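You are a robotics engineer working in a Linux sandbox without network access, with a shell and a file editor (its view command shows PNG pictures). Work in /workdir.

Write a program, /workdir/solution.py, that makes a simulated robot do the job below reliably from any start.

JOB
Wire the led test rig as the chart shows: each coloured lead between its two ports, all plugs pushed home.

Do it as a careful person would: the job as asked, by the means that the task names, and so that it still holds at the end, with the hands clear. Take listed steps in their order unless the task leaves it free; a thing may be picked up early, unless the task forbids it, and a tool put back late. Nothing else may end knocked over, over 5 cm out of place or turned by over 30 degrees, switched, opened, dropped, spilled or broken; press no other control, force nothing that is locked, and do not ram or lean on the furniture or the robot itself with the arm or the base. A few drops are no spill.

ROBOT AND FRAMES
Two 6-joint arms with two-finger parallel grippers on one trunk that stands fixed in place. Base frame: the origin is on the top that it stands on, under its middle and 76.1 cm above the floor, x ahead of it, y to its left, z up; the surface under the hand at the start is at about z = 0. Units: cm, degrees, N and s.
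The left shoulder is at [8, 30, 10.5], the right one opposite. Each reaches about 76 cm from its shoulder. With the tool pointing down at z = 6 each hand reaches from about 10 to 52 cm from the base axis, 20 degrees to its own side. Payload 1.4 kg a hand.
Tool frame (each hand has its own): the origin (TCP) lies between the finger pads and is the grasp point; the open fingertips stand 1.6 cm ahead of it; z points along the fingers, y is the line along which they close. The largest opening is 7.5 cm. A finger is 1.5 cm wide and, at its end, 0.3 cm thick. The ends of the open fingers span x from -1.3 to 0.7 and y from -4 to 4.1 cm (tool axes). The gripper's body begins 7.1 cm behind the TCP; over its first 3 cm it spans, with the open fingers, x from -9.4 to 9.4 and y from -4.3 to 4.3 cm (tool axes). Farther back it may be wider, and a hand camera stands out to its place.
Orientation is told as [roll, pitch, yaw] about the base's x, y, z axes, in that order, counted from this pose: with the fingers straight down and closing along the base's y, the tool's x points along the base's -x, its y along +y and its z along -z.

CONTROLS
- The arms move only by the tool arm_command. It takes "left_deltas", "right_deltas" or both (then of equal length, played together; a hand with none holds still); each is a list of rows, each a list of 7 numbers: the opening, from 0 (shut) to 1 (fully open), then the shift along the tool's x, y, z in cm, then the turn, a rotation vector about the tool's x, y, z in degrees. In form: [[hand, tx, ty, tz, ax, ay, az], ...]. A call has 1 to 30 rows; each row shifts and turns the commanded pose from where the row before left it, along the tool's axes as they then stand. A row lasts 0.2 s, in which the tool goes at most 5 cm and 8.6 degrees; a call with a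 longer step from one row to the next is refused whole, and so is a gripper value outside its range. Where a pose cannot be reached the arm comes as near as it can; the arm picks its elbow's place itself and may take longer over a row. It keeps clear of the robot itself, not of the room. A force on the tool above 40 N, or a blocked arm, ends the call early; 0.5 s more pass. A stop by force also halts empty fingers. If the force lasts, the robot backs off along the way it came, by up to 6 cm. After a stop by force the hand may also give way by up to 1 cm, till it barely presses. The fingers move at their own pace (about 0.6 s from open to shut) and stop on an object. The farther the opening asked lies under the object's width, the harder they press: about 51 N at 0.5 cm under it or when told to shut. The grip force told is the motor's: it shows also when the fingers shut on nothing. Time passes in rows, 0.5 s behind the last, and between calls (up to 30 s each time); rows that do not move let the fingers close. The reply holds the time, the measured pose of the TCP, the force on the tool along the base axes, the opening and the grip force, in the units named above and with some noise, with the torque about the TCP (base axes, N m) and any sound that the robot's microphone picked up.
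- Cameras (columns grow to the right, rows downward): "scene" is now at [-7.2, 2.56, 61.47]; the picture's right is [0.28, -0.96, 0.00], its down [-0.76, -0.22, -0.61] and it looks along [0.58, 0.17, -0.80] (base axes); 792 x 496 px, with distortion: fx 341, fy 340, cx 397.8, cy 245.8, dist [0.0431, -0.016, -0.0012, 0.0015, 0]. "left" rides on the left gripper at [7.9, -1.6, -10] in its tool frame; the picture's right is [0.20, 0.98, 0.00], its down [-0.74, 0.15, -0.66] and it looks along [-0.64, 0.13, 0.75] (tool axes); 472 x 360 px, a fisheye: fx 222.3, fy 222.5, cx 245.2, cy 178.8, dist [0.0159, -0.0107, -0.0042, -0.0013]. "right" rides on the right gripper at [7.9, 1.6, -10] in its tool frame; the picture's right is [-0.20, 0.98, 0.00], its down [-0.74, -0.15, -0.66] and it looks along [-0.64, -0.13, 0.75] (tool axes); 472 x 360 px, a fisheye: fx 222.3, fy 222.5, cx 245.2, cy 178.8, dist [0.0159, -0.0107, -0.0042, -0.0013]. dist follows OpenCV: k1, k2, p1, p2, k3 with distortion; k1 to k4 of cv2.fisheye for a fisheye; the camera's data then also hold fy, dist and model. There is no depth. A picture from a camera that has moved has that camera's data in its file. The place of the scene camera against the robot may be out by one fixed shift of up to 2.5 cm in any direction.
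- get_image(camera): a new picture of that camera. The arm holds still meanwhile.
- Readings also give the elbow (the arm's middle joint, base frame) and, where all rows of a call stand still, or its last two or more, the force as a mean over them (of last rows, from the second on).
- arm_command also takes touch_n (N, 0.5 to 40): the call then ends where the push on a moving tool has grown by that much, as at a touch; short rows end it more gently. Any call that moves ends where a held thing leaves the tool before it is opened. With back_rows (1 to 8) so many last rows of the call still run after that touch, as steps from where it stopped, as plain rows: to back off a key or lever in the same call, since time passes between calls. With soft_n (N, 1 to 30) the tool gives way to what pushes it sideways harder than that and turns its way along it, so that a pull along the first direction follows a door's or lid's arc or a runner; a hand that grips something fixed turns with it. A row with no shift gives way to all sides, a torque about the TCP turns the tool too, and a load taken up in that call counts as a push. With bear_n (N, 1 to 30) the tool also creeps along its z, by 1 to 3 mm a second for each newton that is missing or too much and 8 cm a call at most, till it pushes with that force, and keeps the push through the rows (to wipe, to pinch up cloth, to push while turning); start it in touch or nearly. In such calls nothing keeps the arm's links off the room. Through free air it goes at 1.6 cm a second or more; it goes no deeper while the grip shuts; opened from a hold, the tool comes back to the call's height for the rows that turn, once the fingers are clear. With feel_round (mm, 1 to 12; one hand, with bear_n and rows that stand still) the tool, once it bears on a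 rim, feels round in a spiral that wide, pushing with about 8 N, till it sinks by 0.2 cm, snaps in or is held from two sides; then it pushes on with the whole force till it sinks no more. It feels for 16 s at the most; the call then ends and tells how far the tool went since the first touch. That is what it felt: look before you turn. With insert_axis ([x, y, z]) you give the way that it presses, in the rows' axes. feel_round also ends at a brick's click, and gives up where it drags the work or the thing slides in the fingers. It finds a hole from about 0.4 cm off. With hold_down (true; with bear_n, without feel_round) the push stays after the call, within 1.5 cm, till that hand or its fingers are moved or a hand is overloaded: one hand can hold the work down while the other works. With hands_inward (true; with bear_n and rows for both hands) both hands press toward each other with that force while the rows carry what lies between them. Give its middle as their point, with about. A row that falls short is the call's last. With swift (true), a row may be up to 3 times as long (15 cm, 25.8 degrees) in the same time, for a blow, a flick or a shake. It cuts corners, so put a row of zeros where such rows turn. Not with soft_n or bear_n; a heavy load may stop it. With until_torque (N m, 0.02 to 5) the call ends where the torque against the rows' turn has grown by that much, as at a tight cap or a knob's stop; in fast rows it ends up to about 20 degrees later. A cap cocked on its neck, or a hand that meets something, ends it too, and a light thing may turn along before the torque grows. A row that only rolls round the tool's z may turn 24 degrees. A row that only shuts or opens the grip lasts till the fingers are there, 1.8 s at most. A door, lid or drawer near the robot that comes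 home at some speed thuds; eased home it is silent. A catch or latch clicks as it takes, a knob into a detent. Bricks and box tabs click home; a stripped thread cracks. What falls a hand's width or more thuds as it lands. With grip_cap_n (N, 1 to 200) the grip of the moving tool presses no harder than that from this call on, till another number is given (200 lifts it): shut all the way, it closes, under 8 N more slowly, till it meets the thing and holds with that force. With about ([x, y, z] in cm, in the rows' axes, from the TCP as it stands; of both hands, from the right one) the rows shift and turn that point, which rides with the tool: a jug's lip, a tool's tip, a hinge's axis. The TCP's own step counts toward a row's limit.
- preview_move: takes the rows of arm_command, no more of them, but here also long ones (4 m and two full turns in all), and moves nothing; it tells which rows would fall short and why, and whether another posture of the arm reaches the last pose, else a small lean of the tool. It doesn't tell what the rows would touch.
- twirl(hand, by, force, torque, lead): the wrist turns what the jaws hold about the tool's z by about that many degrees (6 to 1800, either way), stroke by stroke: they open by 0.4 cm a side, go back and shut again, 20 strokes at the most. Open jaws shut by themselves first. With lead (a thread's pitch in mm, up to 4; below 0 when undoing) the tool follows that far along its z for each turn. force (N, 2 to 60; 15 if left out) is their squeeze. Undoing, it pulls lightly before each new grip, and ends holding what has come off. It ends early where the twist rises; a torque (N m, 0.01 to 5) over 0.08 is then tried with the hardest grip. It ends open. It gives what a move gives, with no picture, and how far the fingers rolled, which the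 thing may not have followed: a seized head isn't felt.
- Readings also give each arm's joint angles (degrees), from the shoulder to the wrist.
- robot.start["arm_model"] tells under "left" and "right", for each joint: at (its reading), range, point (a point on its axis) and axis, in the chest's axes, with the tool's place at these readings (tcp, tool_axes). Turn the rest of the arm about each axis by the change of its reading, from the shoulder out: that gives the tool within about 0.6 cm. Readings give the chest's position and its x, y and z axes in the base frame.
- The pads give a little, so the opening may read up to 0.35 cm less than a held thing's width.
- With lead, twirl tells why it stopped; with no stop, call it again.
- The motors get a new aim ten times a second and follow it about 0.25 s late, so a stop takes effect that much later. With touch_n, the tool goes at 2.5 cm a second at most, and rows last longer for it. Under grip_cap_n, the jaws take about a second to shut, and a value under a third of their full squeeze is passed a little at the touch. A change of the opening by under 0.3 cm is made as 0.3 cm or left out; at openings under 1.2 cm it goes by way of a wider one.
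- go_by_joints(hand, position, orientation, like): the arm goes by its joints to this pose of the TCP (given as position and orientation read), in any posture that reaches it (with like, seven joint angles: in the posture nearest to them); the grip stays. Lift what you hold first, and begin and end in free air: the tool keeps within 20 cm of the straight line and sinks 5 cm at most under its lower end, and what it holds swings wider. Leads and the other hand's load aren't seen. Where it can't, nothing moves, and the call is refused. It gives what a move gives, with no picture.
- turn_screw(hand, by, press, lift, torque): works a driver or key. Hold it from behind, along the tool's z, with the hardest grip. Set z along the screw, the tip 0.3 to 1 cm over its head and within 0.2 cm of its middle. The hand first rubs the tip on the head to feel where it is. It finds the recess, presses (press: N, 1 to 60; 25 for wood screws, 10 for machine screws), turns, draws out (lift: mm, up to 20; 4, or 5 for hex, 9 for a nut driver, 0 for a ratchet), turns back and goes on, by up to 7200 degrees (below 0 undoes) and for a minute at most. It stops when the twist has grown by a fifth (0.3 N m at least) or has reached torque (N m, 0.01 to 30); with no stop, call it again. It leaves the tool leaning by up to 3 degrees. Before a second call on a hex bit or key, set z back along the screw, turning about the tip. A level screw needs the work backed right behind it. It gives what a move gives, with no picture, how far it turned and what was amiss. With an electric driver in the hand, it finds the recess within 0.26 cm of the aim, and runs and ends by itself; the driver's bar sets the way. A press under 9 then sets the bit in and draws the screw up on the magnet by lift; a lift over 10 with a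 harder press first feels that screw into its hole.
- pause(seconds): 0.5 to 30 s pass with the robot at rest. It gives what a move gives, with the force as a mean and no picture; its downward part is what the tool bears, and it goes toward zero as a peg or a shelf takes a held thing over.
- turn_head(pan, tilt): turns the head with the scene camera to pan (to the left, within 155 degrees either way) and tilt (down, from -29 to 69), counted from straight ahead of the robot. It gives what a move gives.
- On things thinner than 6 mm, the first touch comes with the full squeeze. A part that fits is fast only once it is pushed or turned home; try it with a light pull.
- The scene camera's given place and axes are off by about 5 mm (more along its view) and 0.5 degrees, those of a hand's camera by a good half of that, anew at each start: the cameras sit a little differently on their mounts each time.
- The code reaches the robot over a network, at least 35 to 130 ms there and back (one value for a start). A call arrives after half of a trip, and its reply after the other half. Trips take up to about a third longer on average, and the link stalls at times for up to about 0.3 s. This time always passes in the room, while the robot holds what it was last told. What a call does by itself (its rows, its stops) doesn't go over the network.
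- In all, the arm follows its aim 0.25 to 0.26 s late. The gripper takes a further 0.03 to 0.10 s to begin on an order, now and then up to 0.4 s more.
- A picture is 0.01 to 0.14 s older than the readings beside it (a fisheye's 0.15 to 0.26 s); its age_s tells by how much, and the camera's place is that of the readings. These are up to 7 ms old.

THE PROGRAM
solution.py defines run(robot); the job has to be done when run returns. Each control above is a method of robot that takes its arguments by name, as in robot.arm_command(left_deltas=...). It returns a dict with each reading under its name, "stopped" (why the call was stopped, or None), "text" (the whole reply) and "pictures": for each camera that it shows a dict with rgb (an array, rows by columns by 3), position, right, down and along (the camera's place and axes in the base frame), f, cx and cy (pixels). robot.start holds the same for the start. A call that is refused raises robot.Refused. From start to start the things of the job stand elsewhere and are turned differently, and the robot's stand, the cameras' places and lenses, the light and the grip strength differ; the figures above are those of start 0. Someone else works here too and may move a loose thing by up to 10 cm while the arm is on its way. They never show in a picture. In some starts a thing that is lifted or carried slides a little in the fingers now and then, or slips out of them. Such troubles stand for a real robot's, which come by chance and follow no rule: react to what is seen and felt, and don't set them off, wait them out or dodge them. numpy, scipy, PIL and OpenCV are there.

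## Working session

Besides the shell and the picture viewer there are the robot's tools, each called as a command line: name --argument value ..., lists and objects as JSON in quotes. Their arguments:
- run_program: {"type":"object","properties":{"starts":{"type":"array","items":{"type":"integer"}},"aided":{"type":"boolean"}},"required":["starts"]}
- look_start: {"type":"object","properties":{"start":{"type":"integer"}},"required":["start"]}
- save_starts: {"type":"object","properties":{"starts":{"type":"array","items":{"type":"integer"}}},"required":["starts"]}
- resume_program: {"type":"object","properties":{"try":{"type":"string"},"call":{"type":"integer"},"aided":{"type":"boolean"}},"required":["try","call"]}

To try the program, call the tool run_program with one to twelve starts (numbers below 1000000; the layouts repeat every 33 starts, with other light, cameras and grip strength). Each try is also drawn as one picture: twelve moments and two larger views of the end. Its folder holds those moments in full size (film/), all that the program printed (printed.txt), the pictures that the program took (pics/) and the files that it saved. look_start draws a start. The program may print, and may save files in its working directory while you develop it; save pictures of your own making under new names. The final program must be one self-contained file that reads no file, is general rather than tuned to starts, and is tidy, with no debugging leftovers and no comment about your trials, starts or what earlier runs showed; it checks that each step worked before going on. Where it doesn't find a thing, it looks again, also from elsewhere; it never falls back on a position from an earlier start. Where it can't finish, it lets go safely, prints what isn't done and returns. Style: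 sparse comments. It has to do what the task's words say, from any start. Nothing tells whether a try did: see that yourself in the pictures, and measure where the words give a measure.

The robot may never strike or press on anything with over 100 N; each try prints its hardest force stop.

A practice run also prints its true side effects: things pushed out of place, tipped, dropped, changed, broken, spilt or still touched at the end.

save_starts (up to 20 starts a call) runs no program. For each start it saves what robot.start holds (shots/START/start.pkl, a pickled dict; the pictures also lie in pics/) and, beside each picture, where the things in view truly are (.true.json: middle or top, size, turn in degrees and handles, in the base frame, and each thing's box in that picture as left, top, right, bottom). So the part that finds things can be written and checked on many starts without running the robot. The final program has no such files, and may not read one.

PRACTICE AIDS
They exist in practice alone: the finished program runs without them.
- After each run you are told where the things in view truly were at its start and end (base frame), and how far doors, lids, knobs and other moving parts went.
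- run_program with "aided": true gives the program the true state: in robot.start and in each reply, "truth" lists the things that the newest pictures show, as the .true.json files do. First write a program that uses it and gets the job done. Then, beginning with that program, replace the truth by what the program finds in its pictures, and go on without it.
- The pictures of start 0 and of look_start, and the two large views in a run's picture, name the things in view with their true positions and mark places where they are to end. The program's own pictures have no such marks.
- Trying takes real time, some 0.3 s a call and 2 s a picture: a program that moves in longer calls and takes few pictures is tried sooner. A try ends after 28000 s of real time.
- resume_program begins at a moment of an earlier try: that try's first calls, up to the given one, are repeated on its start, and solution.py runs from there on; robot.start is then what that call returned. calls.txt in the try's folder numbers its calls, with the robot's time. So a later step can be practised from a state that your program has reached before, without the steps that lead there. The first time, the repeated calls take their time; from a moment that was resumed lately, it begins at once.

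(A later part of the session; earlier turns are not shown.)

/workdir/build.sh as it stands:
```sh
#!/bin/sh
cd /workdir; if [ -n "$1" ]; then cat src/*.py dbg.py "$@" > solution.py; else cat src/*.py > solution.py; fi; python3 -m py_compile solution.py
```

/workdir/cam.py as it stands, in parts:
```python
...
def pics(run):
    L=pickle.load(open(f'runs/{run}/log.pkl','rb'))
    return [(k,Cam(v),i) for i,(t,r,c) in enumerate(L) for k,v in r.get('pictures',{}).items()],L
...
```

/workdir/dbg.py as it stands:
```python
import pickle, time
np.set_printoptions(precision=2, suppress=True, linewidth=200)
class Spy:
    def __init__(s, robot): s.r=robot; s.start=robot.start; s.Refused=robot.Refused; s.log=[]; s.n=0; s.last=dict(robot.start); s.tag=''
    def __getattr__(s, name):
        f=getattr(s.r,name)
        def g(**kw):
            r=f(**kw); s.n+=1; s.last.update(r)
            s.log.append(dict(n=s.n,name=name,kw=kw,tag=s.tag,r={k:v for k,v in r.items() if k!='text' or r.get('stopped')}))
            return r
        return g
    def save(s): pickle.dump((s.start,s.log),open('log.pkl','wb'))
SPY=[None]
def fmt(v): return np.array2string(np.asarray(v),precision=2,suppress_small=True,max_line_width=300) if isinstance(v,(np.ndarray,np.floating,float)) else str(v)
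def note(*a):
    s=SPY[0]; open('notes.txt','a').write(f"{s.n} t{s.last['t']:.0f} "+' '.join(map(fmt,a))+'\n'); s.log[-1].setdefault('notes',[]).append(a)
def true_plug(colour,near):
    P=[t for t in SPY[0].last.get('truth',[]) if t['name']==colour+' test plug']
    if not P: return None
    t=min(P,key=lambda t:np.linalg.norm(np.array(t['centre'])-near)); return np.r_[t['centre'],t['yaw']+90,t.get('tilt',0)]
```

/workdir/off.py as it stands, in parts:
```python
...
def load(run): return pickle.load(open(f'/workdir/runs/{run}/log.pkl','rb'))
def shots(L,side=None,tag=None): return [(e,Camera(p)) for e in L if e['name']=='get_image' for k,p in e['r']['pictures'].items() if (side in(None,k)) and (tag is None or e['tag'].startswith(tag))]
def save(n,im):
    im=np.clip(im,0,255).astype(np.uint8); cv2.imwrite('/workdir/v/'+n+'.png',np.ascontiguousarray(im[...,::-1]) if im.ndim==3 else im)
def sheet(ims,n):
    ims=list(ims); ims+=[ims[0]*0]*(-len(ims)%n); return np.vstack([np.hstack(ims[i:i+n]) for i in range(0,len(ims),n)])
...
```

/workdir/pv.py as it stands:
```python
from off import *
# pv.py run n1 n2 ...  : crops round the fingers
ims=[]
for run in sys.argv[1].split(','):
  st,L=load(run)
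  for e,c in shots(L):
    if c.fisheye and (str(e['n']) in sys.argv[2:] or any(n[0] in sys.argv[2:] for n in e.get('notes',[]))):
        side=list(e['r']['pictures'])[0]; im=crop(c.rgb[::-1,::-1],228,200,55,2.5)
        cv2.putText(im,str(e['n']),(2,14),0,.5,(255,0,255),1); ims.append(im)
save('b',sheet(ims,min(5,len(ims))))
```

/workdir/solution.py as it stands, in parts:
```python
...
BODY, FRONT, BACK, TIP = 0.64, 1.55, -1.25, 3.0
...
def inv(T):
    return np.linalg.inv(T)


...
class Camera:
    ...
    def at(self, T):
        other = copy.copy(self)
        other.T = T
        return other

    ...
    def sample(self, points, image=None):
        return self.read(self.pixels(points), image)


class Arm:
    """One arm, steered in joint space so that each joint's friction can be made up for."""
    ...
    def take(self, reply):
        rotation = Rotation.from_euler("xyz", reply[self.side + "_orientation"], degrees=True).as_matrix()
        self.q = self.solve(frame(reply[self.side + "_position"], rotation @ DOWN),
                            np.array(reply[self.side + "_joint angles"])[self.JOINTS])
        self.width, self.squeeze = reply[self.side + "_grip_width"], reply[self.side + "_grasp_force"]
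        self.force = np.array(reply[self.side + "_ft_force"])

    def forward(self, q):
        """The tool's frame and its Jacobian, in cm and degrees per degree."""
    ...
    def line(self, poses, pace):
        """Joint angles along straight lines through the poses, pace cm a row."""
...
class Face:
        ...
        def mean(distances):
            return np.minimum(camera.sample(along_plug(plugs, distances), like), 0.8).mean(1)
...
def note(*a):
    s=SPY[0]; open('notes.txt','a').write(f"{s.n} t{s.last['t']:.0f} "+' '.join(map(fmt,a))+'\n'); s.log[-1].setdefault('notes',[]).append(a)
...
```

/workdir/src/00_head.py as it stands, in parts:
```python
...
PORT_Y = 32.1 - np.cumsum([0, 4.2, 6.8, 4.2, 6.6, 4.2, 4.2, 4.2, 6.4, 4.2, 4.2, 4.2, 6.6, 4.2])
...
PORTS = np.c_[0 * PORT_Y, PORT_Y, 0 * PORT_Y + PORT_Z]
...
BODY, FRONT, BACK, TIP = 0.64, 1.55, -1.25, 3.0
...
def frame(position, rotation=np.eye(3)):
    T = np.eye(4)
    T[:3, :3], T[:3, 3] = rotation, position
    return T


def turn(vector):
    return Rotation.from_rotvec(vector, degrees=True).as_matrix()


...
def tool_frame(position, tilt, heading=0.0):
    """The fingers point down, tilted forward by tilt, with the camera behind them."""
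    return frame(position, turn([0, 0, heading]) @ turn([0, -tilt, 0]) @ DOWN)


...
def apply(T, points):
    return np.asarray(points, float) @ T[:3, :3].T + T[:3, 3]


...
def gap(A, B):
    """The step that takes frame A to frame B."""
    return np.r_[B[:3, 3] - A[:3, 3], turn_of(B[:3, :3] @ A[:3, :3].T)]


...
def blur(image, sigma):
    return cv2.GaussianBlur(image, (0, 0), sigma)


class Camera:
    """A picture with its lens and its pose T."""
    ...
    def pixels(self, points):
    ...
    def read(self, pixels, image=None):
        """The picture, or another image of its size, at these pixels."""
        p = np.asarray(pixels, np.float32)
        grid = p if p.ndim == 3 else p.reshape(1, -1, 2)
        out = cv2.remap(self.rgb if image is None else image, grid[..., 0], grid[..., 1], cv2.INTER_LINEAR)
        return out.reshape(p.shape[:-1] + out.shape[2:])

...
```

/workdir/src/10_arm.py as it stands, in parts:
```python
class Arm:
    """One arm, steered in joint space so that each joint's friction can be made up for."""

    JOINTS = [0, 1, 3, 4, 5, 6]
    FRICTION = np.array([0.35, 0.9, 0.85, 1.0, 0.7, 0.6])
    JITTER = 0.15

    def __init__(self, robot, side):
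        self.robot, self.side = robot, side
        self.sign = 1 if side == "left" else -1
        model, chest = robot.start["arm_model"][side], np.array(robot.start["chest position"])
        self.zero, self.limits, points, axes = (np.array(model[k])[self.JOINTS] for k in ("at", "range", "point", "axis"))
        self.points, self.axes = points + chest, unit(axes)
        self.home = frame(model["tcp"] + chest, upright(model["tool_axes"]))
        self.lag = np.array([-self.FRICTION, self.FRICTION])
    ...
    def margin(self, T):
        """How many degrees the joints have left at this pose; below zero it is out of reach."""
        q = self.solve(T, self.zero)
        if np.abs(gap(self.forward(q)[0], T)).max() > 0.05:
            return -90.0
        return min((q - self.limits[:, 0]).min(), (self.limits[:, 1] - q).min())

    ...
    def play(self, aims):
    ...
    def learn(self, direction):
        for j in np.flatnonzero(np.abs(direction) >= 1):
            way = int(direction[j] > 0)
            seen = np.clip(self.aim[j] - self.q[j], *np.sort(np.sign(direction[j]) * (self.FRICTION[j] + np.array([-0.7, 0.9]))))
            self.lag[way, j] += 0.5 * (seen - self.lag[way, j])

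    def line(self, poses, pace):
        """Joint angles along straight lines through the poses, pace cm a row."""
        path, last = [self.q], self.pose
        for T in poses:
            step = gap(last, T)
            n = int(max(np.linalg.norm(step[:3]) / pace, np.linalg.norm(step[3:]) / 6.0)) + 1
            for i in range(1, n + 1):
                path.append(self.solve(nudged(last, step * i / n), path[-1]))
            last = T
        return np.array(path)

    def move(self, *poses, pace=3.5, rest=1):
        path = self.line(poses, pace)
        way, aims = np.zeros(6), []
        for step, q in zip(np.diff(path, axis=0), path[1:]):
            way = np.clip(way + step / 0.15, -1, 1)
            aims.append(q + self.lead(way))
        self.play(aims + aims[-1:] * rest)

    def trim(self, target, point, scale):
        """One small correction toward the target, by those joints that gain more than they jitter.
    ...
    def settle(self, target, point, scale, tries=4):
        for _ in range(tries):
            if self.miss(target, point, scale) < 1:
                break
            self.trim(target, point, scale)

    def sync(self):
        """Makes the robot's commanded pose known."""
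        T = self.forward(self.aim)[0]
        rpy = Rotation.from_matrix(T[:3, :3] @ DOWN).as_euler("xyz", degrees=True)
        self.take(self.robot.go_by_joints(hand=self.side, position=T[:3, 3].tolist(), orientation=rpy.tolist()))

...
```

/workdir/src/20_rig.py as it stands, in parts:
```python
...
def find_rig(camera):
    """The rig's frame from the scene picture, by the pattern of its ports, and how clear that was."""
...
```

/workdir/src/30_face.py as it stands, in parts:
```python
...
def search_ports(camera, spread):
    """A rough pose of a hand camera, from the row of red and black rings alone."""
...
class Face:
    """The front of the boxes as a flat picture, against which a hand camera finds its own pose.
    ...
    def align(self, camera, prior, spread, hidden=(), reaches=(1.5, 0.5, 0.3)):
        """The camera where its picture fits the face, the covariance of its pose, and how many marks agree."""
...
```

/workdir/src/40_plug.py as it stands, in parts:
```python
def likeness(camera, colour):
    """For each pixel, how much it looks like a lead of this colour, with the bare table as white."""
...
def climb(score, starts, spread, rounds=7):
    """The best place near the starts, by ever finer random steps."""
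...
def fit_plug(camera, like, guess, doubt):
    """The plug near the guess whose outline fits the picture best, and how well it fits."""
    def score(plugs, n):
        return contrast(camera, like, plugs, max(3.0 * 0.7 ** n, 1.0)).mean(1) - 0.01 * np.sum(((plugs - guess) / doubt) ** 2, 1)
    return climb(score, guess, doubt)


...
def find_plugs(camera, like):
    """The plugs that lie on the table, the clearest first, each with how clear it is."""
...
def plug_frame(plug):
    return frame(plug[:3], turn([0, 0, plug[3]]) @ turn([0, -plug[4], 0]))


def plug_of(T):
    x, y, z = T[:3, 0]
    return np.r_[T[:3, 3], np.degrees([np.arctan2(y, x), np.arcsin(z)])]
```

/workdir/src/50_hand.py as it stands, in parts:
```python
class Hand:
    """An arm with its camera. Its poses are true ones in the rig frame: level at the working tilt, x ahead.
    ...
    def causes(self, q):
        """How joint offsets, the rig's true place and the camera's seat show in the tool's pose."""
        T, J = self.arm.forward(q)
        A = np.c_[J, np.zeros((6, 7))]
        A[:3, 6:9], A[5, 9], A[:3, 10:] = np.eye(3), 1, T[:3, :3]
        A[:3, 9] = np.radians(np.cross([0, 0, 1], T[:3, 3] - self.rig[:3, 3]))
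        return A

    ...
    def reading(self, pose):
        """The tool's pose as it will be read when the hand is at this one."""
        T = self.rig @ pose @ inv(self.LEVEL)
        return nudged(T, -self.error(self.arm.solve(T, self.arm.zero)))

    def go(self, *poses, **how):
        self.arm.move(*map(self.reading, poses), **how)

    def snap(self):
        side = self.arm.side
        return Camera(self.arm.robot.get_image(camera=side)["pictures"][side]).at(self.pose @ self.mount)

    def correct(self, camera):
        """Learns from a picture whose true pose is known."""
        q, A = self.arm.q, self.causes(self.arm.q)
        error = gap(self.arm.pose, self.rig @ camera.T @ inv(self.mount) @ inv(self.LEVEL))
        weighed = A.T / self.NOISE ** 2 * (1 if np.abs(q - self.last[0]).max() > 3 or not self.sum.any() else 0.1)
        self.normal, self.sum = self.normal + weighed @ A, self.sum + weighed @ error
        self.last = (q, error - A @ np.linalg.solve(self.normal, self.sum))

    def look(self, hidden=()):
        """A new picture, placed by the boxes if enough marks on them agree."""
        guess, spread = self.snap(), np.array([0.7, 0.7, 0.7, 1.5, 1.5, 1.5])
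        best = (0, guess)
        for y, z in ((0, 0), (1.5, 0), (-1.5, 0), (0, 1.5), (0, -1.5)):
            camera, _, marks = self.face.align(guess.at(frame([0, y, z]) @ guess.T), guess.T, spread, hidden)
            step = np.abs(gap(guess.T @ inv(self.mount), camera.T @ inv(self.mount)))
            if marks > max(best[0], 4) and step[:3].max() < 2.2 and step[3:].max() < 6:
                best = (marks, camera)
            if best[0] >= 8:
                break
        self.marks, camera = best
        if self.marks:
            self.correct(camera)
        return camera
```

View /workdir/v/b.png

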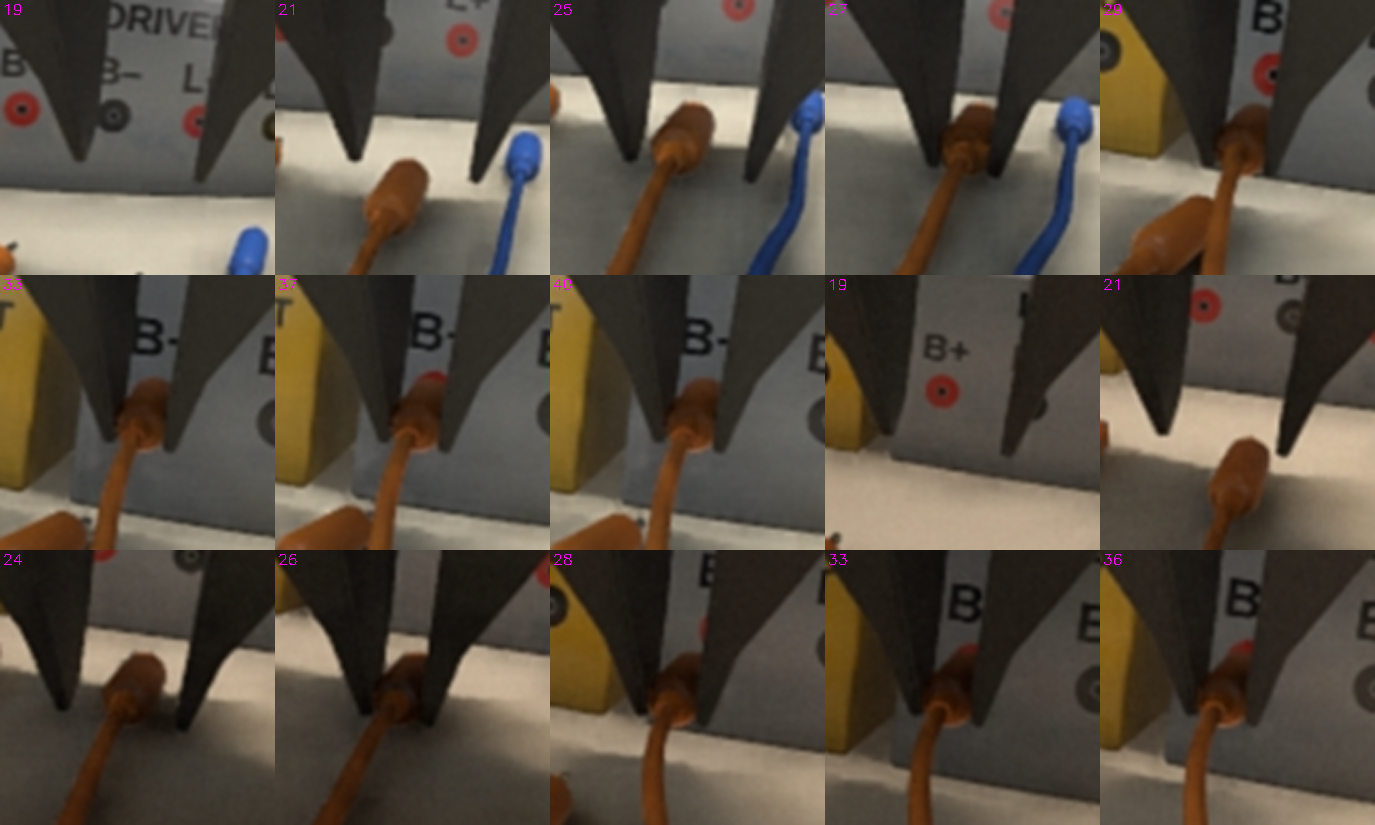

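```bash
cd /workdir
cat > t12.py <<'E'
from off import *
import re
class R: pass
X=[];Y=[]
for s in (0,7,23,30):
    st,L=load(f'012_start{s}'); r=R(); r.start=st; a=Arm(r,'left')
    for e in L:
        if e['name']!='arm_command': continue
        for n in e.get('notes',[]):
            if 'lag' in [x for x in n if isinstance(x,str)]:
                lag=n[-2]; a.take(e['r']); T,J=a.forward(a.q)
                tau=np.degrees(J[:3].T)/100@a.force+J[3:].T@np.array(e['r']['left_ft_torque']); X.append(lag); Y.append(-tau)
X=np.array(X);Y=np.array(Y)
for j in range(6):
    p=np.polyfit(np.radians(X[:,j]),Y[:,j],1); print(j,p,np.std(np.polyval(p,np.radians(X[:,j]))-Y[:,j]).round(3),X[:,j].min(),X[:,j].max())
print(a.q,a.axes,a.points)
K=np.array([80,80,80,10,10,10.]); Jr=np.degrees(J[:3])/100; print(np.linalg.inv(Jr@np.diag(1/K)@Jr.T)/100); print(Jr@np.diag(1/K)@Jr.T*100)
E
python3 t12.py
cat > t2.py <<'E'
from off import *
ims=[]
class R: pass
for h in('left','right'):
  for s in (0,30):
    st,L=load(f'010_start{s}'); r=R(); r.start=st; a=Arm(r,h)
    S=shots(L,h); Y,Z=np.meshgrid(np.arange(8,-8,-.025),np.arange(-5,3,.025)); G=np.dstack([0*Y+.7,Y,Z])
    v=np.mean([np.log(S[i][1].at(a.mount).sample(G)+5) for i in [0,1,2,3]],0); v=(np.exp(v)*2).clip(0,255).astype(np.uint8)
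    for y in(-3.75,3.75): cv2.line(v,(int((8-y)/.025),280),(int((8-y)/.025),320),(255,0,255))
    for z in range(-4,3): cv2.line(v,(0,int((z+5)/.025)),(10 if z else 30,int((z+5)/.025)),(255,0,255))
    for y in range(-7,8): cv2.line(v,(int((8-y)/.025),0),(int((8-y)/.025),10 if y else 30),(255,0,255))
    ims.append(v)
save('b',sheet(ims,2))
E
python3 t2.py
```

```text
0 [68.21  0.47] 0.258 -2.8799126149127545 -0.01968029419652595
1 [82.64 -1.82] 0.446 0.033442010305753556 4.5499239711816095
2 [75.43  0.25] 0.337 -3.0676661467330604 -0.027649901730839588
3 [11.68 -0.82] 0.272 -12.334831000529988 -1.2173285365245494
4 [8.33 0.09] 0.105 -1.2175047195370183 2.4926900864465154
5 [2.29 0.05] 0.051 -1.1332433975149723 0.7465257784444788
[ 37.42  16.06 107.25  27.61 113.29  21.11] [[ 0.    0.   -1.  ]
 [ 0.01  1.    0.  ]
 [ 0.01  1.    0.  ]
 [ 0.01  1.    0.  ]
 [ 1.   -0.01  0.01]
 [-0.01  0.02  1.  ]] [[ 5.99 30.01  6.4 ]
 [ 7.99 29.98 10.49]
 [19.12 29.85 34.43]
 [44.32 29.54 35.58]
 [48.32 29.49 28.2 ]
 [44.39 29.47 24.65]]
[[ 3.42  0.01 -2.52]
 [ 0.01  1.77  0.57]
 [-2.52  0.57  4.59]]
[[ 0.51 -0.1   0.29]
 [-0.1   0.61 -0.13]
 [ 0.29 -0.13  0.39]]
```

View /workdir/v/b.png

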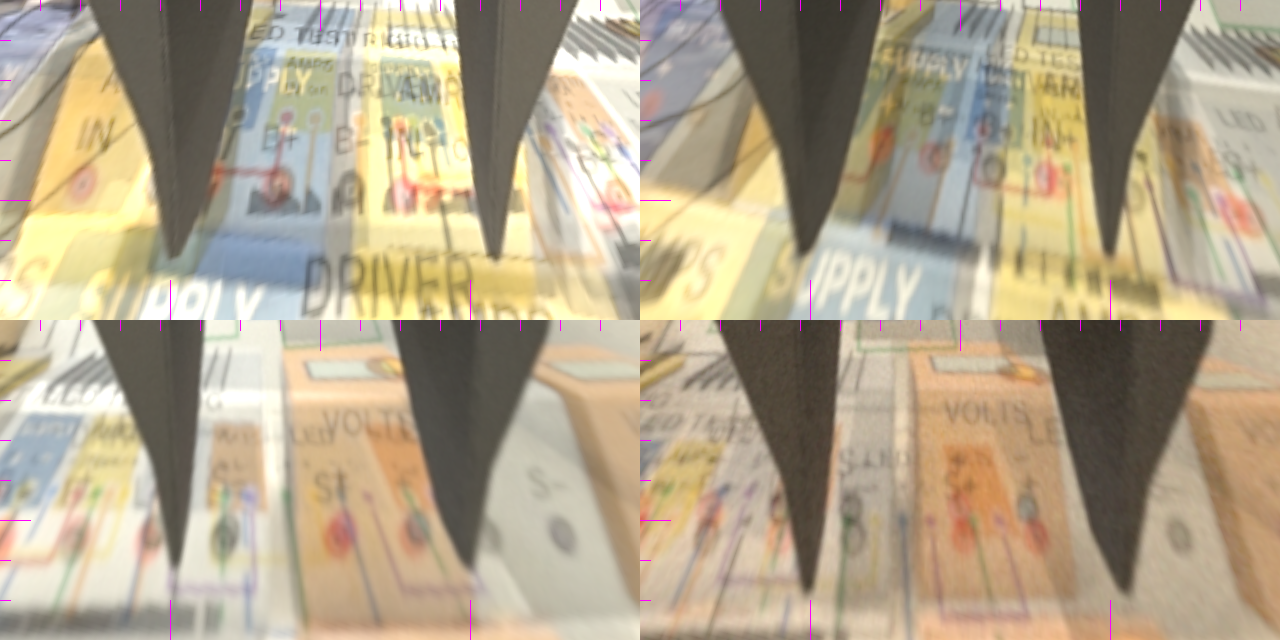

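```bash
cd /workdir && cat > src/45_fingers.py <<'E'


OUTER_EDGE = np.array([(0.7, 5.85, -4.5), (0.7, 4.62, -1.4), (0.7, 4.05, 1.5)])
INNER_EDGE = np.array([(-1.2, 3.75, -1.5), (-1.0, 3.75, 0.3), (0.3, 3.75, 1.5)])


def finger_fit(cameras, shifts, reach):
    """How well the edges of the open fingers show, with the cameras shifted so in the tool's frame."""
    total = 0
    for edge, out in ((OUTER_EDGE, 1), (INNER_EDGE, -1)):
        line = np.vstack([np.linspace(a, b, 6) for a, b in zip(edge, edge[1:])])
        for side in (1, -1):
            points, step = line * [1, side, 1] - shifts[:, None], np.array([0, out * side * reach, 0])
            for camera in cameras:
                light = blur(camera.rgb.mean(2), 0.6)
                inner, outer = camera.sample(points - step, light), camera.sample(points + step, light)
                total = total + ((outer - inner) / (light.std() + 0 * inner)).mean(1)
    return total / len(cameras) / 4


def true_mount(cameras):
    """Where a hand camera sits in the tool's frame, from pictures of its open fingers."""
    shift, clear = climb(lambda shifts, n: finger_fit(cameras, shifts, max(0.3 * 0.7 ** n, 0.06)), np.zeros(3), np.full(3, 0.3), 9)
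    return frame(shift) @ cameras[0].T, clear
E
cat > t13.py <<'E'
from off import *
import off
class R: pass
sets=[]
for s in (0,7,14,19,23,30):
    st,L=load(f'010_start{s}'); r=R(); r.start=st
    for h in('left','right'):
        a=Arm(r,h); sets.append([c.at(a.mount) for e,c in shots(L,h)[:4]])
more=[]
for s in range(33):
    r=R(); r.start=pickle.load(open(f'shots/{s}/start.pkl','rb'))
    for h in('left','right'): a=Arm(r,h); more.append([Camera(r.start['pictures'][h]).at(a.mount)])
from scipy.optimize import minimize
for it in range(3):
    sh=[]; 
    for c in sets: T,cl=true_mount(c); sh.append(T[:3,3]-c[0].T[:3,3])
    sh=np.array(sh)
    C=[[c.at(frame(d)@c.T) for c in cs] for cs,d in zip(sets,sh)]; lights=[[blur(c.rgb.mean(2),.6) for c in cs] for cs in C]
    def sc(X,n,out):
        tot=0; r=max(.15*.7**n,.06)
        line=np.concatenate([X[:,i,None]+np.linspace(0,1,6)[:,None]*(X[:,i+1]-X[:,i])[:,None] for i in(0,1)],1)
        for cs,ls in zip(C,lights):
            for c,l in zip(cs[:2],ls):
                for side in(1,-1):
                    st_=np.array([0,out*side*r,0]); P=line*[1,side,1]; tot=tot+((c.sample(P+st_,l)-c.sample(P-st_,l))/l.std()).mean(1)
        return tot/48
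    o,v1=climb(lambda X,n:sc(X.reshape(-1,3,3),n,1),off.OUTER_EDGE.ravel(),np.array([.2,.1,0,.2,.1,.2,0,.1,0]),7)
    i,v2=climb(lambda X,n:sc(X.reshape(-1,3,3),n,-1),off.INNER_EDGE.ravel(),np.array([.6,0,0,.4,0,.3,.3,0,0]),7)
    off.OUTER_EDGE=o.reshape(3,3); off.INNER_EDGE=i.reshape(3,3); print(o,v1,i,v2,sh.mean(0),sh.std(0))
m=np.array([np.r_[(T:=true_mount(c))[0][:3,3]-c[0].T[:3,3],T[1]] for c in more]); print(np.median(m,0),m.std(0))
for k,s in enumerate((0,7,14,19,23,30)):
    for h in(0,1): print(s,h,sh[2*k+h],m[2*s+h],true_mount(sets[2*k+h][:2])[0][:3,3]-sets[2*k+h][0].T[:3,3])
ims=[]
for cs in C[:4]:
    c=cs[2]; im=cv2.resize(c.rgb[110:290,130:340],None,fx=3,fy=3,interpolation=cv2.INTER_CUBIC).clip(0,255).astype(np.uint8)
    for e in(off.OUTER_EDGE,off.INNER_EDGE):
        for side in(1,-1):
            for u in c.pixels(np.vstack([np.linspace(a,b,6) for a,b in zip(e,e[1:])])*[1,side,1]): cv2.circle(im,tuple(int(v) for v in (u-[130,110]+.5)*3),1,(255,0,255),-1)
    ims.append(im[::-1,::-1])
save('b',sheet(ims,2))
E
time python3 t13.py
```

```text
[ 0.76  5.81 -4.5   0.82  4.47 -1.29  0.7   4.09  1.5 ] 0.76452917 [-2.39  3.75 -1.5  -0.65  3.75  0.65  0.28  3.75  1.5 ] 0.79262733 [ 0.07  0.03 -0.27] [0.22 0.15 0.27]
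[ 0.88  5.7  -4.5   0.88  4.44 -1.42  0.7   4.09  1.5 ] 0.7715331 [-2.4   3.75 -1.5  -0.65  3.75  0.77  0.27  3.75  1.5 ] 0.90107936 [ 0.06  0.02 -0.22] [0.22 0.16 0.25]
[ 0.88  5.7  -4.5   0.92  4.41 -1.44  0.7   4.08  1.5 ] 0.77828914 [-2.44  3.75 -1.5  -0.66  3.75  0.83  0.14  3.75  1.5 ] 0.91705084 [ 0.05  0.02 -0.17] [0.22 0.16 0.27]
[ 0.11 -0.   -0.23  0.49] [0.26 0.16 0.25 0.1 ]
0 0 [-0.12  0.37  0.24] [-0.12  0.38  0.29  0.29] [-0.12  0.37  0.26]
0 1 [ 0.53  0.13 -0.54] [ 0.52  0.13 -0.53  0.43] [ 0.51  0.13 -0.47]
7 0 [-0.26  0.02  0.35] [-0.26  0.02  0.34  0.45] [-0.26  0.02  0.35]
7 1 [ 0.32  0.01 -0.23] [ 0.31  0.01 -0.23  0.59] [ 0.32  0.02 -0.2 ]
14 0 [ 0.19  0.13 -0.26] [ 0.16  0.16 -0.11  0.32] [ 0.18  0.13 -0.24]
14 1 [-0.12 -0.19  0.11] [-0.15 -0.19  0.25  0.47] [-0.12 -0.19  0.13]
19 0 [-0.17  0.18 -0.06] [-0.16  0.17 -0.11  0.49] [-0.18  0.17 -0.03]
19 1 [-0.03 -0.06 -0.12] [-0.02 -0.06 -0.11  0.56] [-0.03 -0.06 -0.08]
23 0 [ 0.13 -0.13 -0.5 ] [-0.29 -0.21  0.33  0.27] [ 0.13 -0.12 -0.45]
23 1 [-0.03 -0.16 -0.43] [-0.03 -0.16 -0.42  0.51] [-0.03 -0.16 -0.41]
30 0 [ 0.22 -0.13 -0.29] [ 0.04  0.   -0.01  0.42] [ 0.22 -0.13 -0.29]
30 1 [-0.04  0.11 -0.3 ] [-0.08  0.11 -0.17  0.6 ] [-0.03  0.11 -0.29]
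real	0m50.843s
user	0m48.707s
sys	0m0.691s
```

View /workdir/v/b.png

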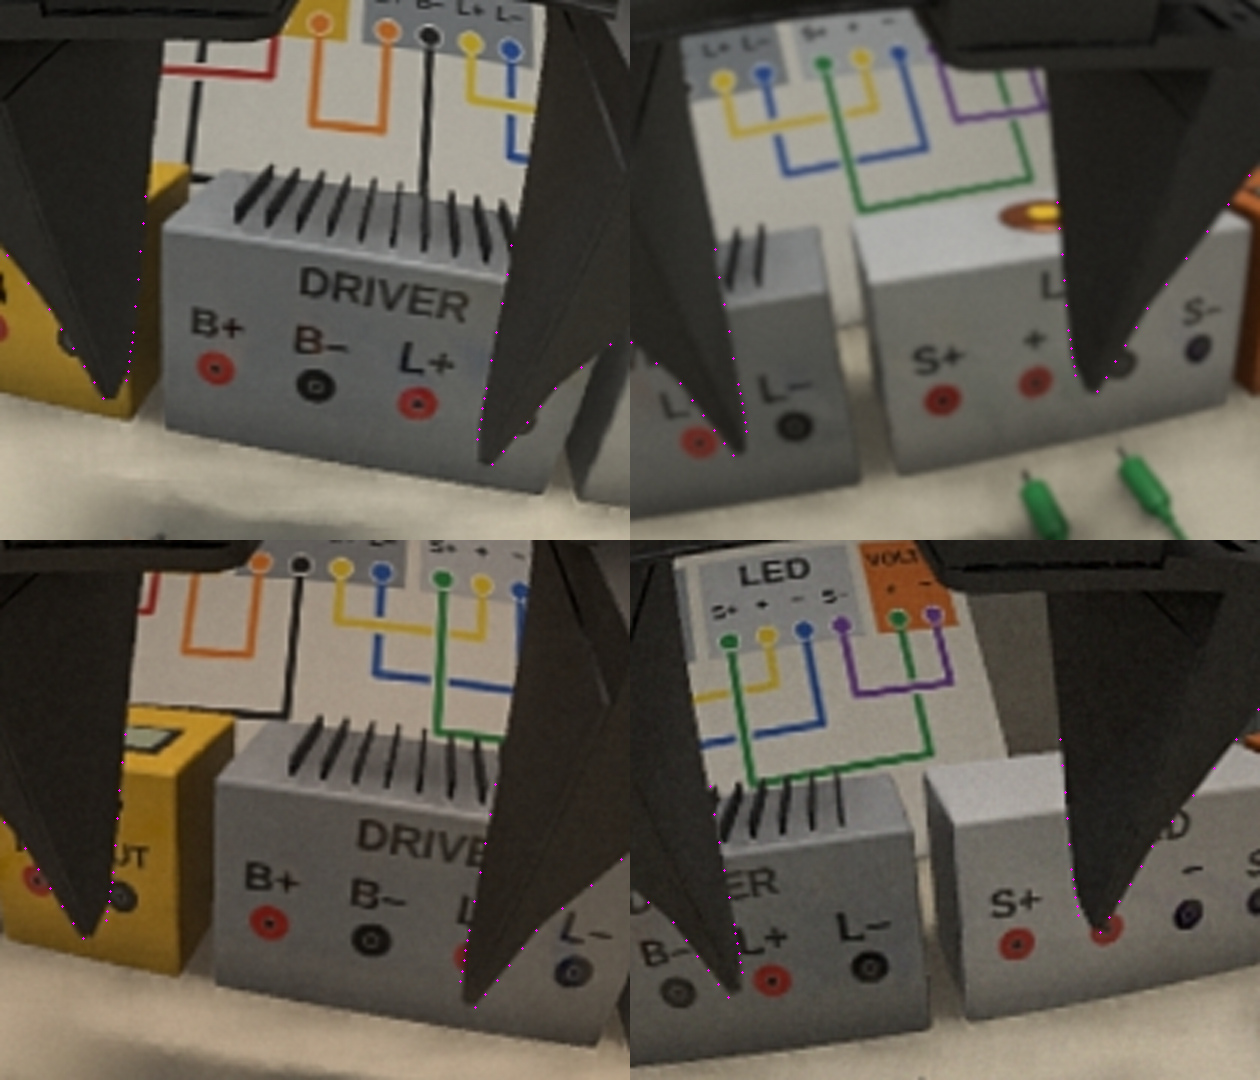

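```bash
cd /workdir && grep -n -i -B1 -A1 "stop" runs/012_start23/calls.txt | head
python3 - <<'E'
p='/workdir/src/45_fingers.py'; s=open(p).read()
a=s.index("OUTER_EDGE ="); b=s.index("def finger_fit")
s=s[:a]+'''OUTER_EDGE = np.array([(0.77, 5.7, -4.27), (0.81, 4.41, -1.21), (0.59, 4.08, 1.73)])
INNER_EDGE = np.array([(-2.55, 3.75, -1.27), (-0.77, 3.75, 1.06), (0.03, 3.75, 1.73)])


'''+s[b:]
s=s.replace("((outer - inner) / (light.std() + 0 * inner)).mean(1)","(outer - inner).mean(1) / light.std()")
open(p,'w').write(s)
p='/workdir/src/10_arm.py'; s=open(p).read()
s=s.replace("    JITTER = 0.15\n","    STIFFNESS = np.array([80, 80, 80, 10, 10, 10])\n    JITTER = 0.15\n")
s=s.replace('''    def line(self, poses, pace):''','''    def strain(self, point, force):
        """How far the aim has to lie from each joint for this point of the tool to press with this force."""
        T, J = self.forward(self.q)
        torque = np.degrees(J[:3].T @ force) + J[3:].T @ np.cross(T[:3, :3] @ point, force)
        return np.degrees(torque / 100 / self.STIFFNESS)

    def line(self, poses, pace):''')
s=s.replace("def move(self, *poses, pace=3.5, rest=1):","def move(self, *poses, pace=3.5, rest=1, strain=0):").replace("aims.append(q + self.lead(way))","aims.append(q + self.lead(way) + strain)")
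open(p,'w').write(s)
p='/workdir/src/50_hand.py'; s=open(p).read()
s=s.replace('''    def correct(self, camera):''','''    def seat(self, cameras):
        """Finds how the camera sits on the hand, from pictures of the open fingers."""
        self.mount = inv(self.LEVEL) @ true_mount([c.at(self.arm.mount) for c in cameras])[0]

    def correct(self, camera):''')
s=s.replace('''        q, A = self.arm.q, self.causes(self.arm.q)
''','''        q, A = self.arm.q, self.causes(self.arm.q)
''')
open(p,'w').write(s)
E
cat > src/60_job.py <<'E'


class Job:
    GRIP = np.array([1.05, 0, -0.85, 0, 0])
    FINE = np.array([0.2, 0.06, 0.06, 2.0, 1.5, 1.5])
    HOME = TIP - FRONT - 0.05

    def __init__(self, robot):
        self.robot, self.face, self.filled = robot, Face(), set()
        self.arms = [Arm(robot, side) for side in ("left", "right")]

    def park(self, arm):
        arm.move(tool_frame([27, arm.sign * 36, 18], 40))

    def scene(self):
        return Camera(self.robot.get_image(camera="scene")["pictures"]["scene"])

    def survey(self):
        for arm in self.arms:
            arm.move(tool_frame([39, arm.sign * 29.5, 16], 8), tool_frame([34, arm.sign * 31, 18], 20), tool_frame([27, arm.sign * 36, 18], 40))
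            arm.sync()
        self.robot.turn_head(pan=0, tilt=50)
        camera = self.scene()
        rig = find_rig(camera)[0]
        camera = camera.at(inv(rig) @ camera.T)
        self.eye = self.face.align(camera, camera.T, np.array([1.5, 1.5, 1.5, 0.4, 0.4, 0.4]))[0].T
        self.hands, cameras = [Hand(arm, rig, self.face) for arm in self.arms], []
        spread = np.array([1.5, 1.2, 1.2, 3.5, 3, 3])
        for hand in self.hands:
            views = []
            for y in (8, 25):
                hand.go(frame([-8, hand.arm.sign * y, 12.5], turn([0, -20, 0])))
                guess = hand.snap()
                camera, _, marks = self.face.align(search_ports(guess, spread), guess.T, spread, reaches=(0.6, 0.4, 0.3))
                views.append((camera, hand.arm.q))
            hand.seat([camera for camera, _ in views])
            for camera, q in views:
                hand.correct(camera, q)
                cameras.append(camera)
            self.park(hand.arm)
        self.face.learn(cameras)

    def loose(self, colour):
        camera = self.scene().at(self.eye)
        return [plug for plug, _ in find_plugs(camera, likeness(camera, colour))[:2]]

    def over(self, plug, height):
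        flat = np.r_[plug[:2], BODY + height, plug[3], 0]
        return plug_frame(flat) @ inv(plug_frame(self.GRIP))

    def held(self, hand, camera, colour, guess, doubt):
        return fit_plug(camera.at(hand.mount), likeness(camera, colour), guess, np.array(doubt))

    def pick(self, hand, colour, plug):
        arm = hand.arm
        arm.opening = 2.6
        hand.go(self.over(plug, 10), self.over(plug, 6))
        for height, doubt in ((2, [0.6, 0.6, 0.1, 6, 1]), (0, [0.3, 0.3, 0.1, 3, 1])):
            camera = hand.look(self.filled)
            plug, clear = fit_plug(camera, likeness(camera, colour), plug, np.array(doubt))
            note("pick", colour, height, plug, clear, hand.marks, cam=camera)
            if height:
                hand.go(self.over(plug, height))
        arm.settle(hand.reading(self.over(plug, 2)), np.zeros(3), np.array([0.2, 0.12, 0.5, 3, 3, 2]), 2)
        hand.go(self.over(plug, -0.3), pace=1.0)
        camera = hand.look(self.filled)
        plug, clear = fit_plug(camera, likeness(camera, colour), plug, np.array([0.15, 0.15, 0.1, 3, 1]))
        note("down", colour, plug_of(hand.pose), plug_of(inv(hand.pose) @ plug_frame(plug)), clear, arm.force, cam=camera, plug=plug)
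        arm.grip(0)
        camera = hand.look(self.filled)
        grip = plug_of(inv(hand.pose) @ plug_frame(plug * [1, 1, 1, 1, 0])) * [1, 0, 1, 0, 1]
        note("shut", colour, grip, arm.width, cam=camera, mount=hand.mount)
        return grip if 0.9 < arm.width < 1.5 else None

    def at_port(self, port, grip, depth, y=0, z=0):
        return frame(PORTS[port] + [depth - TIP, y, z]) @ inv(plug_frame(grip))

    def miss(self, hand, port, grip):
        return apply(hand.pose @ plug_frame(grip), [TIP, 0, 0]) - PORTS[port]

    def insert(self, hand, colour, port, grip):
        arm, tip = hand.arm, apply(hand.LEVEL @ plug_frame(grip), [TIP, 0, 0])
        ahead = hand.rig[:3, 0]

        def say(tag, **more):
            P = hand.pose @ plug_frame(grip)
            note(tag, colour, port, self.miss(hand, port, grip), plug_of(P)[3:], "true", true_plug(colour, apply(hand.rig, P[:3, 3])), "F", arm.force, hand.marks, **more)

        hand.go(frame([0, 0, 7]) @ hand.pose, self.at_port(port, grip, -2.5, z=4), self.at_port(port, grip, -2.5, z=-0.5), pace=2.5)
        say("near", cam=hand.look(self.filled | {port}), mount=hand.mount, grip=grip)
        for attempt in range(3):
            hand.go(self.at_port(port, grip, -1.0), pace=1.0)
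            for _ in range(4):
                say("aim", cam=hand.look(self.filled | {port}), mount=hand.mount, grip=grip)
                miss = self.miss(hand, port, grip)
                if np.abs(miss[1:]).max() < 0.08 and miss[0] > -0.6:
                    break
                arm.settle(hand.reading(self.at_port(port, grip, -0.4)), tip, self.FINE, 2)
            arm.trim(hand.reading(self.at_port(port, grip, 0.55)), tip, self.FINE)
            say("poke")
            if self.miss(hand, port, grip)[0] < 0.4:
                hand.go(self.at_port(port, grip, 0.1), rest=2, strain=arm.strain(tip, 4 * ahead))
                say("lean")
            if self.miss(hand, port, grip)[0] < 0.4:
                spiral = [self.at_port(port, grip, 0.1, r * np.cos(a), r * np.sin(a))
                          for r, a in zip(np.linspace(0.1, 0.4, 24), np.arange(24) * np.pi / 4)]
                hand.go(*spiral, self.at_port(port, grip, 0.1), strain=arm.strain(tip, 4 * ahead))
                say("spiral")
            if self.miss(hand, port, grip)[0] > 0.4:
                break
        else:
            return False
        for force in (4, 8, 12, 16):
            hand.go(self.at_port(port, grip, self.HOME), rest=2, strain=arm.strain(tip, force * ahead))
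            say("push%d" % force)
        say("pushed", cam=hand.look(self.filled | {port}), mount=hand.mount, grip=grip)
        arm.play(list(np.linspace(arm.aim, arm.q, 4)[1:]))
        say("eased")
        return True

    def release(self, hand, colour, port):
        hand.arm.grip(2.4)
        here = hand.pose
        hand.go(frame([-0.7, 0, 2.5]) @ here, frame([-2, 0, 5]) @ here, frame([-7, PORT_Y[port], 14], turn([0, 20, 0])), pace=1.5)
        camera = hand.look(self.filled | {port})
        plug, clear = fit_plug(camera, likeness(camera, colour), np.r_[PORTS[port] - [FRONT + 0.05, 0, 0], 0, 0], np.array([0.4, 0.05, 0.05, 2, 2]))
        note("left", colour, port, plug - np.r_[PORTS[port], 0, 0], clear, "true", true_plug(colour, apply(hand.rig, plug[:3])), cam=camera, plug=plug)

    def hand_for(self, plug, port):
        def ease(hand):
            return min(hand.arm.margin(hand.reading(T)) for T in (self.over(plug, 0), self.over(plug, 10), self.at_port(port, self.GRIP, 1)))
        return max(self.hands, key=ease)

    def wire(self, colour, first, second):
        for port in (first, second):
            plugs = self.loose(colour)[:1 + (port == first)]
            note("loose", colour, *plugs)
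            if not plugs:
                return
            plug = max(plugs, key=lambda p: p[1] * (second - first))
            hand = self.hand_for(plug, port)
            grip = self.pick(hand, colour, plug)
            if grip is not None and self.insert(hand, colour, port, grip):
                self.filled.add(port)
            self.release(hand, colour, port)
            self.park(hand.arm)
E
python3 - <<'E'
p='/workdir/src/50_hand.py'; s=open(p).read()
s=s.replace('''    def correct(self, camera):
        """Learns from a picture whose true pose is known."""
        q, A = self.arm.q, self.causes(self.arm.q)
        error = gap(self.arm.pose, self''','''    def correct(self, camera, q):
        """Learns from a picture whose true pose is known, taken at these joint angles."""
        A = self.causes(q)
        error = gap(self.arm.forward(q)[0], self''').replace("            self.correct(camera)\n","            self.correct(camera, self.arm.q)\n")
open(p,'w').write(s)
p='/workdir/dbg.py'; s=open(p).read()
a=s.index("def note("); b=s.index("def true_plug")
s=s[:a]+'''def note(*a,**k):
    s=SPY[0]; open('notes.txt','a').write(f"{s.n} t{s.last['t']:.0f} "+' '.join(map(fmt,a))+'\\n')
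    if 'cam' in k: k['cam']=k['cam'].T
    s.log[-1].setdefault('notes',[]).append(a); s.log[-1].setdefault('more',{}).update(k)
'''+s[b:]
s=s.replace("            s.log.append(","            if 'pictures' in r: pass\n            s.log.append(")
open(p,'w').write(s)
E
cat > e9.py <<'E'
def run(robot):
    robot=Spy(robot); SPY[0]=robot
    try:
        job=Job(robot); job.survey()
        for lead in (('red',0,2),('black',5,1),('orange',3,4),('blue',7,10),('yellow',9,6),('green',12,8),('purple',11,13)): job.wire(*lead); robot.save()
        job.scene(); print(sorted(job.filled))
    finally: robot.save()
E
./build.sh e9.py
```

```text
(no output)
```

run_program --starts '[0,7,13,30]' --aided true

```text
start 0: the program ran to its end; ended at 609 s after 519 calls; force stops 10, the hardest at 57 N; side effects: none; picture: runs/013_start0/film.png
truly, at the start (base frame, cm): black test lead middle [26.9, 41.1, 0.3]; black test plug middle [37.4, 39.5, 0.6], turned -111.0 degrees; black test plug middle [35.8, 35.2, 0.6], turned -111.0 degrees; red test lead middle [22.6, 32.8, 0.3]; red test plug middle [32.8, 29.9, 0.6], turned -119.0 degrees; red test plug middle [30.5, 25.9, 0.6], turned -119.0 degrees; orange test lead middle [25.4, 22.3, 0.3]; orange test plug middle [35.8, 20.0, 0.6], turned -116.0 degrees; orange test plug middle [33.8, 15.8, 0.6], turned -116.0 degrees; blue test lead middle [27.4, 13.3, 0.3]; blue test plug middle [37.5, 10.1, 0.6], turned -120.0 degrees; blue test plug middle [35.2, 6.1, 0.6], turned -120.0 degrees; yellow test lead middle [23.3, 3.3, 0.3]; yellow test plug middle [33.5, 0.6, 0.6], turned -117.0 degrees; yellow test plug middle [31.4, -3.5, 0.6], turned -117.0 degrees; green test lead middle [30.1, -7.0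, 0.3]
truly, at the end (base frame, cm): black test lead middle [36.2, 26.0, 2.7]; black test plug middle [43.4, 36.4, 4.0], turned -90.0 degrees; black test plug middle [42.7, 14.7, 3.9], turned -92.0 degrees; red test lead middle [30.9, 36.8, 1.2]; red test plug middle [43.4, 40.6, 4.0], turned -90.0 degrees; red test plug middle [33.3, 23.6, 0.6], turned -155.0 degrees; orange test lead middle [33.0, 22.3, 1.9]; orange test plug middle [42.8, 25.4, 3.9], turned -90.0 degrees; orange test plug middle [43.4, 18.8, 4.0], turned -91.0 degrees; blue test lead middle [33.1, -1.3, 1.4]; blue test plug middle [43.4, 6.2, 4.0], turned -90.0 degrees; blue test plug middle [42.0, -6.6, 0.7], turned -92.0 degrees; yellow test lead middle [37.6, -1.1, 2.2]; yellow test plug middle [43.4, 10.4, 4.0], turned -91.0 degrees; yellow test plug middle [39.6, -0.7, 0.7], turned 154.0 degrees; green test lead middle [32.2, -8.5, 0.4]
[0, 1, 4, 5, 6, 7, 9, 10, 11, 13]

start 7: the program ran to its end; ended at 686 s after 555 calls; force stops 0; side effects: none; picture: runs/013_start7/film.png
truly, at the start (base frame, cm): black test lead middle [29.6, 23.1, 0.3]; black test plug middle [39.9, 25.8, 0.6], turned -87.0 degrees; black test plug middle [40.1, 21.2, 0.6], turned -87.0 degrees; red test lead middle [24.4, 6.8, 0.3]; red test plug middle [31.2, 14.7, 0.6], turned -59.0 degrees; red test plug middle [34.1, 11.1, 0.6], turned -54.0 degrees; orange test lead middle [22.5, 3.1, 0.4]; orange test plug middle [32.8, 5.2, 0.7], turned -90.0 degrees; orange test plug middle [33.0, 0.5, 0.6], turned -93.0 degrees; blue test lead middle [27.8, -7.1, 0.3]; blue test plug middle [38.0, -5.7, 0.6], turned -87.0 degrees; blue test plug middle [38.3, -10.3, 0.6], turned -87.0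 degrees; yellow test lead middle [16.5, -10.2, 0.3]; yellow test plug middle [26.4, -6.5, 0.7], turned -83.0 degrees; yellow test plug middle [27.0, -11.1, 0.6], turned -83.0 degrees; green test lead middle [19.2, -22.9, 0.3]
truly, at the end (base frame, cm): black test lead middle [36.5, 11.0, 2.4]; black test plug middle [42.9, 24.3, 0.8], turned -38.0 degrees; black test plug middle [42.7, -0.5, 3.9], turned -88.0 degrees; red test lead middle [33.0, 20.0, 1.9]; red test plug middle [42.8, 25.6, 4.0], turned -90.0 degrees; red test plug middle [42.8, 14.6, 3.9], turned -90.0 degrees; orange test lead middle [32.7, 8.0, 1.9]; orange test plug middle [43.4, 10.4, 4.0], turned -90.0 degrees; orange test plug middle [41.8, 2.7, 1.0], turned -105.0 degrees; blue test lead middle [36.3, -14.9, 3.0]; blue test plug middle [42.8, -8.8, 3.9], turned -90.0 degrees; blue test plug middle [43.4, -23.6, 4.0], turned -90.0 degrees; yellow test lead middle [33.9, -11.8, 2.0]; yellow test plug middle [43.4, -4.6, 4.0], turned -90.0 degrees; yellow test plug middle [43.4, -19.4, 4.0], turned -90.0 degrees; green test lead middle [33.1, -28.7, 2.3]
  return _methods._mean(a, axis=axis, dtype=dtype,
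  ret = um.true_divide(
[0, 2, 3, 5, 6, 7, 9, 10, 11, 12, 13]

start 13: the program ran to its end; ended at 691 s after 569 calls; force stops 13, the hardest at 58 N; side effects: none; picture: runs/013_start13/film.png
truly, at the start (base frame, cm): black test lead middle [26.4, 34.1, 0.3]; black test plug middle [37.0, 34.2, 0.6], turned -102.0 degrees; black test plug middle [36.1, 29.7, 0.6], turned -102.0 degrees; red test lead middle [23.4, 21.5, 0.3]; red test plug middle [33.7, 24.1, 0.6], turned -88.0 degrees; red test plug middle [33.8, 19.5, 0.6], turned -88.0 degrees; orange test lead middle [21.9, 15.0, 0.3]; orange test plug middle [32.5, 14.7, 0.6], turned -104.0 degrees; orange test plug middle [31.4, 10.3, 0.6], turned -104.0 degrees; blue test lead middle [25.4, 2.7, 0.3]; blue test plug middle [35.9, 4.4, 0.6], turned -93.0 degrees; blue test plug middle [35.6, -0.2, 0.6], turned -93.0 degrees; yellow test lead middle [19.9, -8.0, 0.3]; yellow test plug middle [30.4, -4.6, 0.6], turned -79.0 degrees; yellow test plug middle [29.8, -9.1, 0.6], turned -82.0 degrees; green test lead middle [22.4, -15.9, 0.3]
truly, at the end (base frame, cm): black test lead middle [38.9, 13.2, 1.8]; black test plug middle [37.9, 24.4, 0.7], turned -155.0 degrees; black test plug middle [42.7, 9.6, 3.9], turned -90.0 degrees; red test lead middle [32.6, 28.6, 1.2]; red test plug middle [42.9, 35.6, 4.0], turned -89.0 degrees; red test plug middle [38.7, 15.6, 0.7], turned -149.0 degrees; orange test lead middle [30.5, 18.2, 0.6]; orange test plug middle [41.8, 14.6, 0.8], turned -114.0 degrees; orange test plug middle [33.3, 7.4, 0.6], turned -149.0 degrees; blue test lead middle [33.0, -3.5, 1.3]; blue test plug middle [42.9, 1.2, 4.0], turned -90.0 degrees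; blue test plug middle [42.0, -12.1, 0.7], turned -129.0 degrees; yellow test lead middle [30.7, -11.9, 1.2]; yellow test plug middle [31.0, -1.0, 0.7], turned -25.0 degrees; yellow test plug middle [42.8, -9.5, 4.0], turned -88.0 degrees; green test lead middle [35.9, -19.8, 2.7]
[0, 5, 7, 12, 13]

start 30: the program ran to its end; ended at 564 s after 483 calls; force stops 10, the hardest at 66 N; side effects: none; picture: runs/013_start30/film.png
truly, at the start (base frame, cm): black test lead middle [22.3, 24.7, 0.3]; black test plug middle [31.2, 30.5, 0.6], turned -69.0 degrees; black test plug middle [32.8, 26.2, 0.6], turned -69.0 degrees; red test lead middle [21.7, 15.4, 0.3]; red test plug middle [30.3, 21.4, 0.6], turned -68.0 degrees; red test plug middle [32.1, 17.2, 0.6], turned -68.0 degrees; orange test lead middle [28.0, 6.7, 0.3]; orange test plug middle [37.1, 12.0, 0.6], turned -72.0 degrees; orange test plug middle [38.5, 7.7, 0.6], turned -72.0 degrees; blue test lead middle [23.3, -3.6, 0.5]; blue test plug middle [32.3, 0.5, 0.6], turned -80.0 degrees; blue test plug middle [34.4, -2.7, 0.6], turned -77.0 degrees; yellow test lead middle [22.7, -7.8, 0.3]; yellow test plug middle [34.2, -9.9, 0.6], turned -108.0 degrees; yellow test plug middle [30.3, -13.4, 0.6], turned -104.0 degrees; green test lead middle [19.5, -23.3, 0.3]
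truly, at the end (base frame, cm): black test lead middle [32.0, 15.0, 2.7]; black test plug middle [36.9, 27.4, 0.9], turned -72.0 degrees; black test plug middle [43.4, 4.6, 4.0], turned -91.0 degrees; red test lead middle [32.8, 22.7, 1.3]; red test plug middle [43.4, 30.6, 4.0], turned -90.0 degrees; red test plug middle [40.5, 15.5, 0.7], turned -84.0 degrees; orange test lead middle [25.7, 18.6, 0.5]; orange test plug middle [34.4, 24.4, 0.7], turned -67.0 degrees; orange test plug middle [35.0, 22.6, 0.7], turned -55.0 degrees; blue test lead middle [32.3, -4.7, 1.1]; blue test plug middle [42.7, -3.9, 3.9], turned -87.0 degrees; blue test plug middle [41.4, -2.4, 0.7], turned -61.0 degrees; yellow test lead middle [30.9, -15.9, 0.5]; yellow test plug middle [38.1, -7.4, 0.7], turned -49.0 degrees; yellow test plug middle [41.7, -15.0, 0.7], turned -74.0 degrees; green test lead middle [32.1, -8.3, 1.5]
[0, 5, 7, 10, 11]
```

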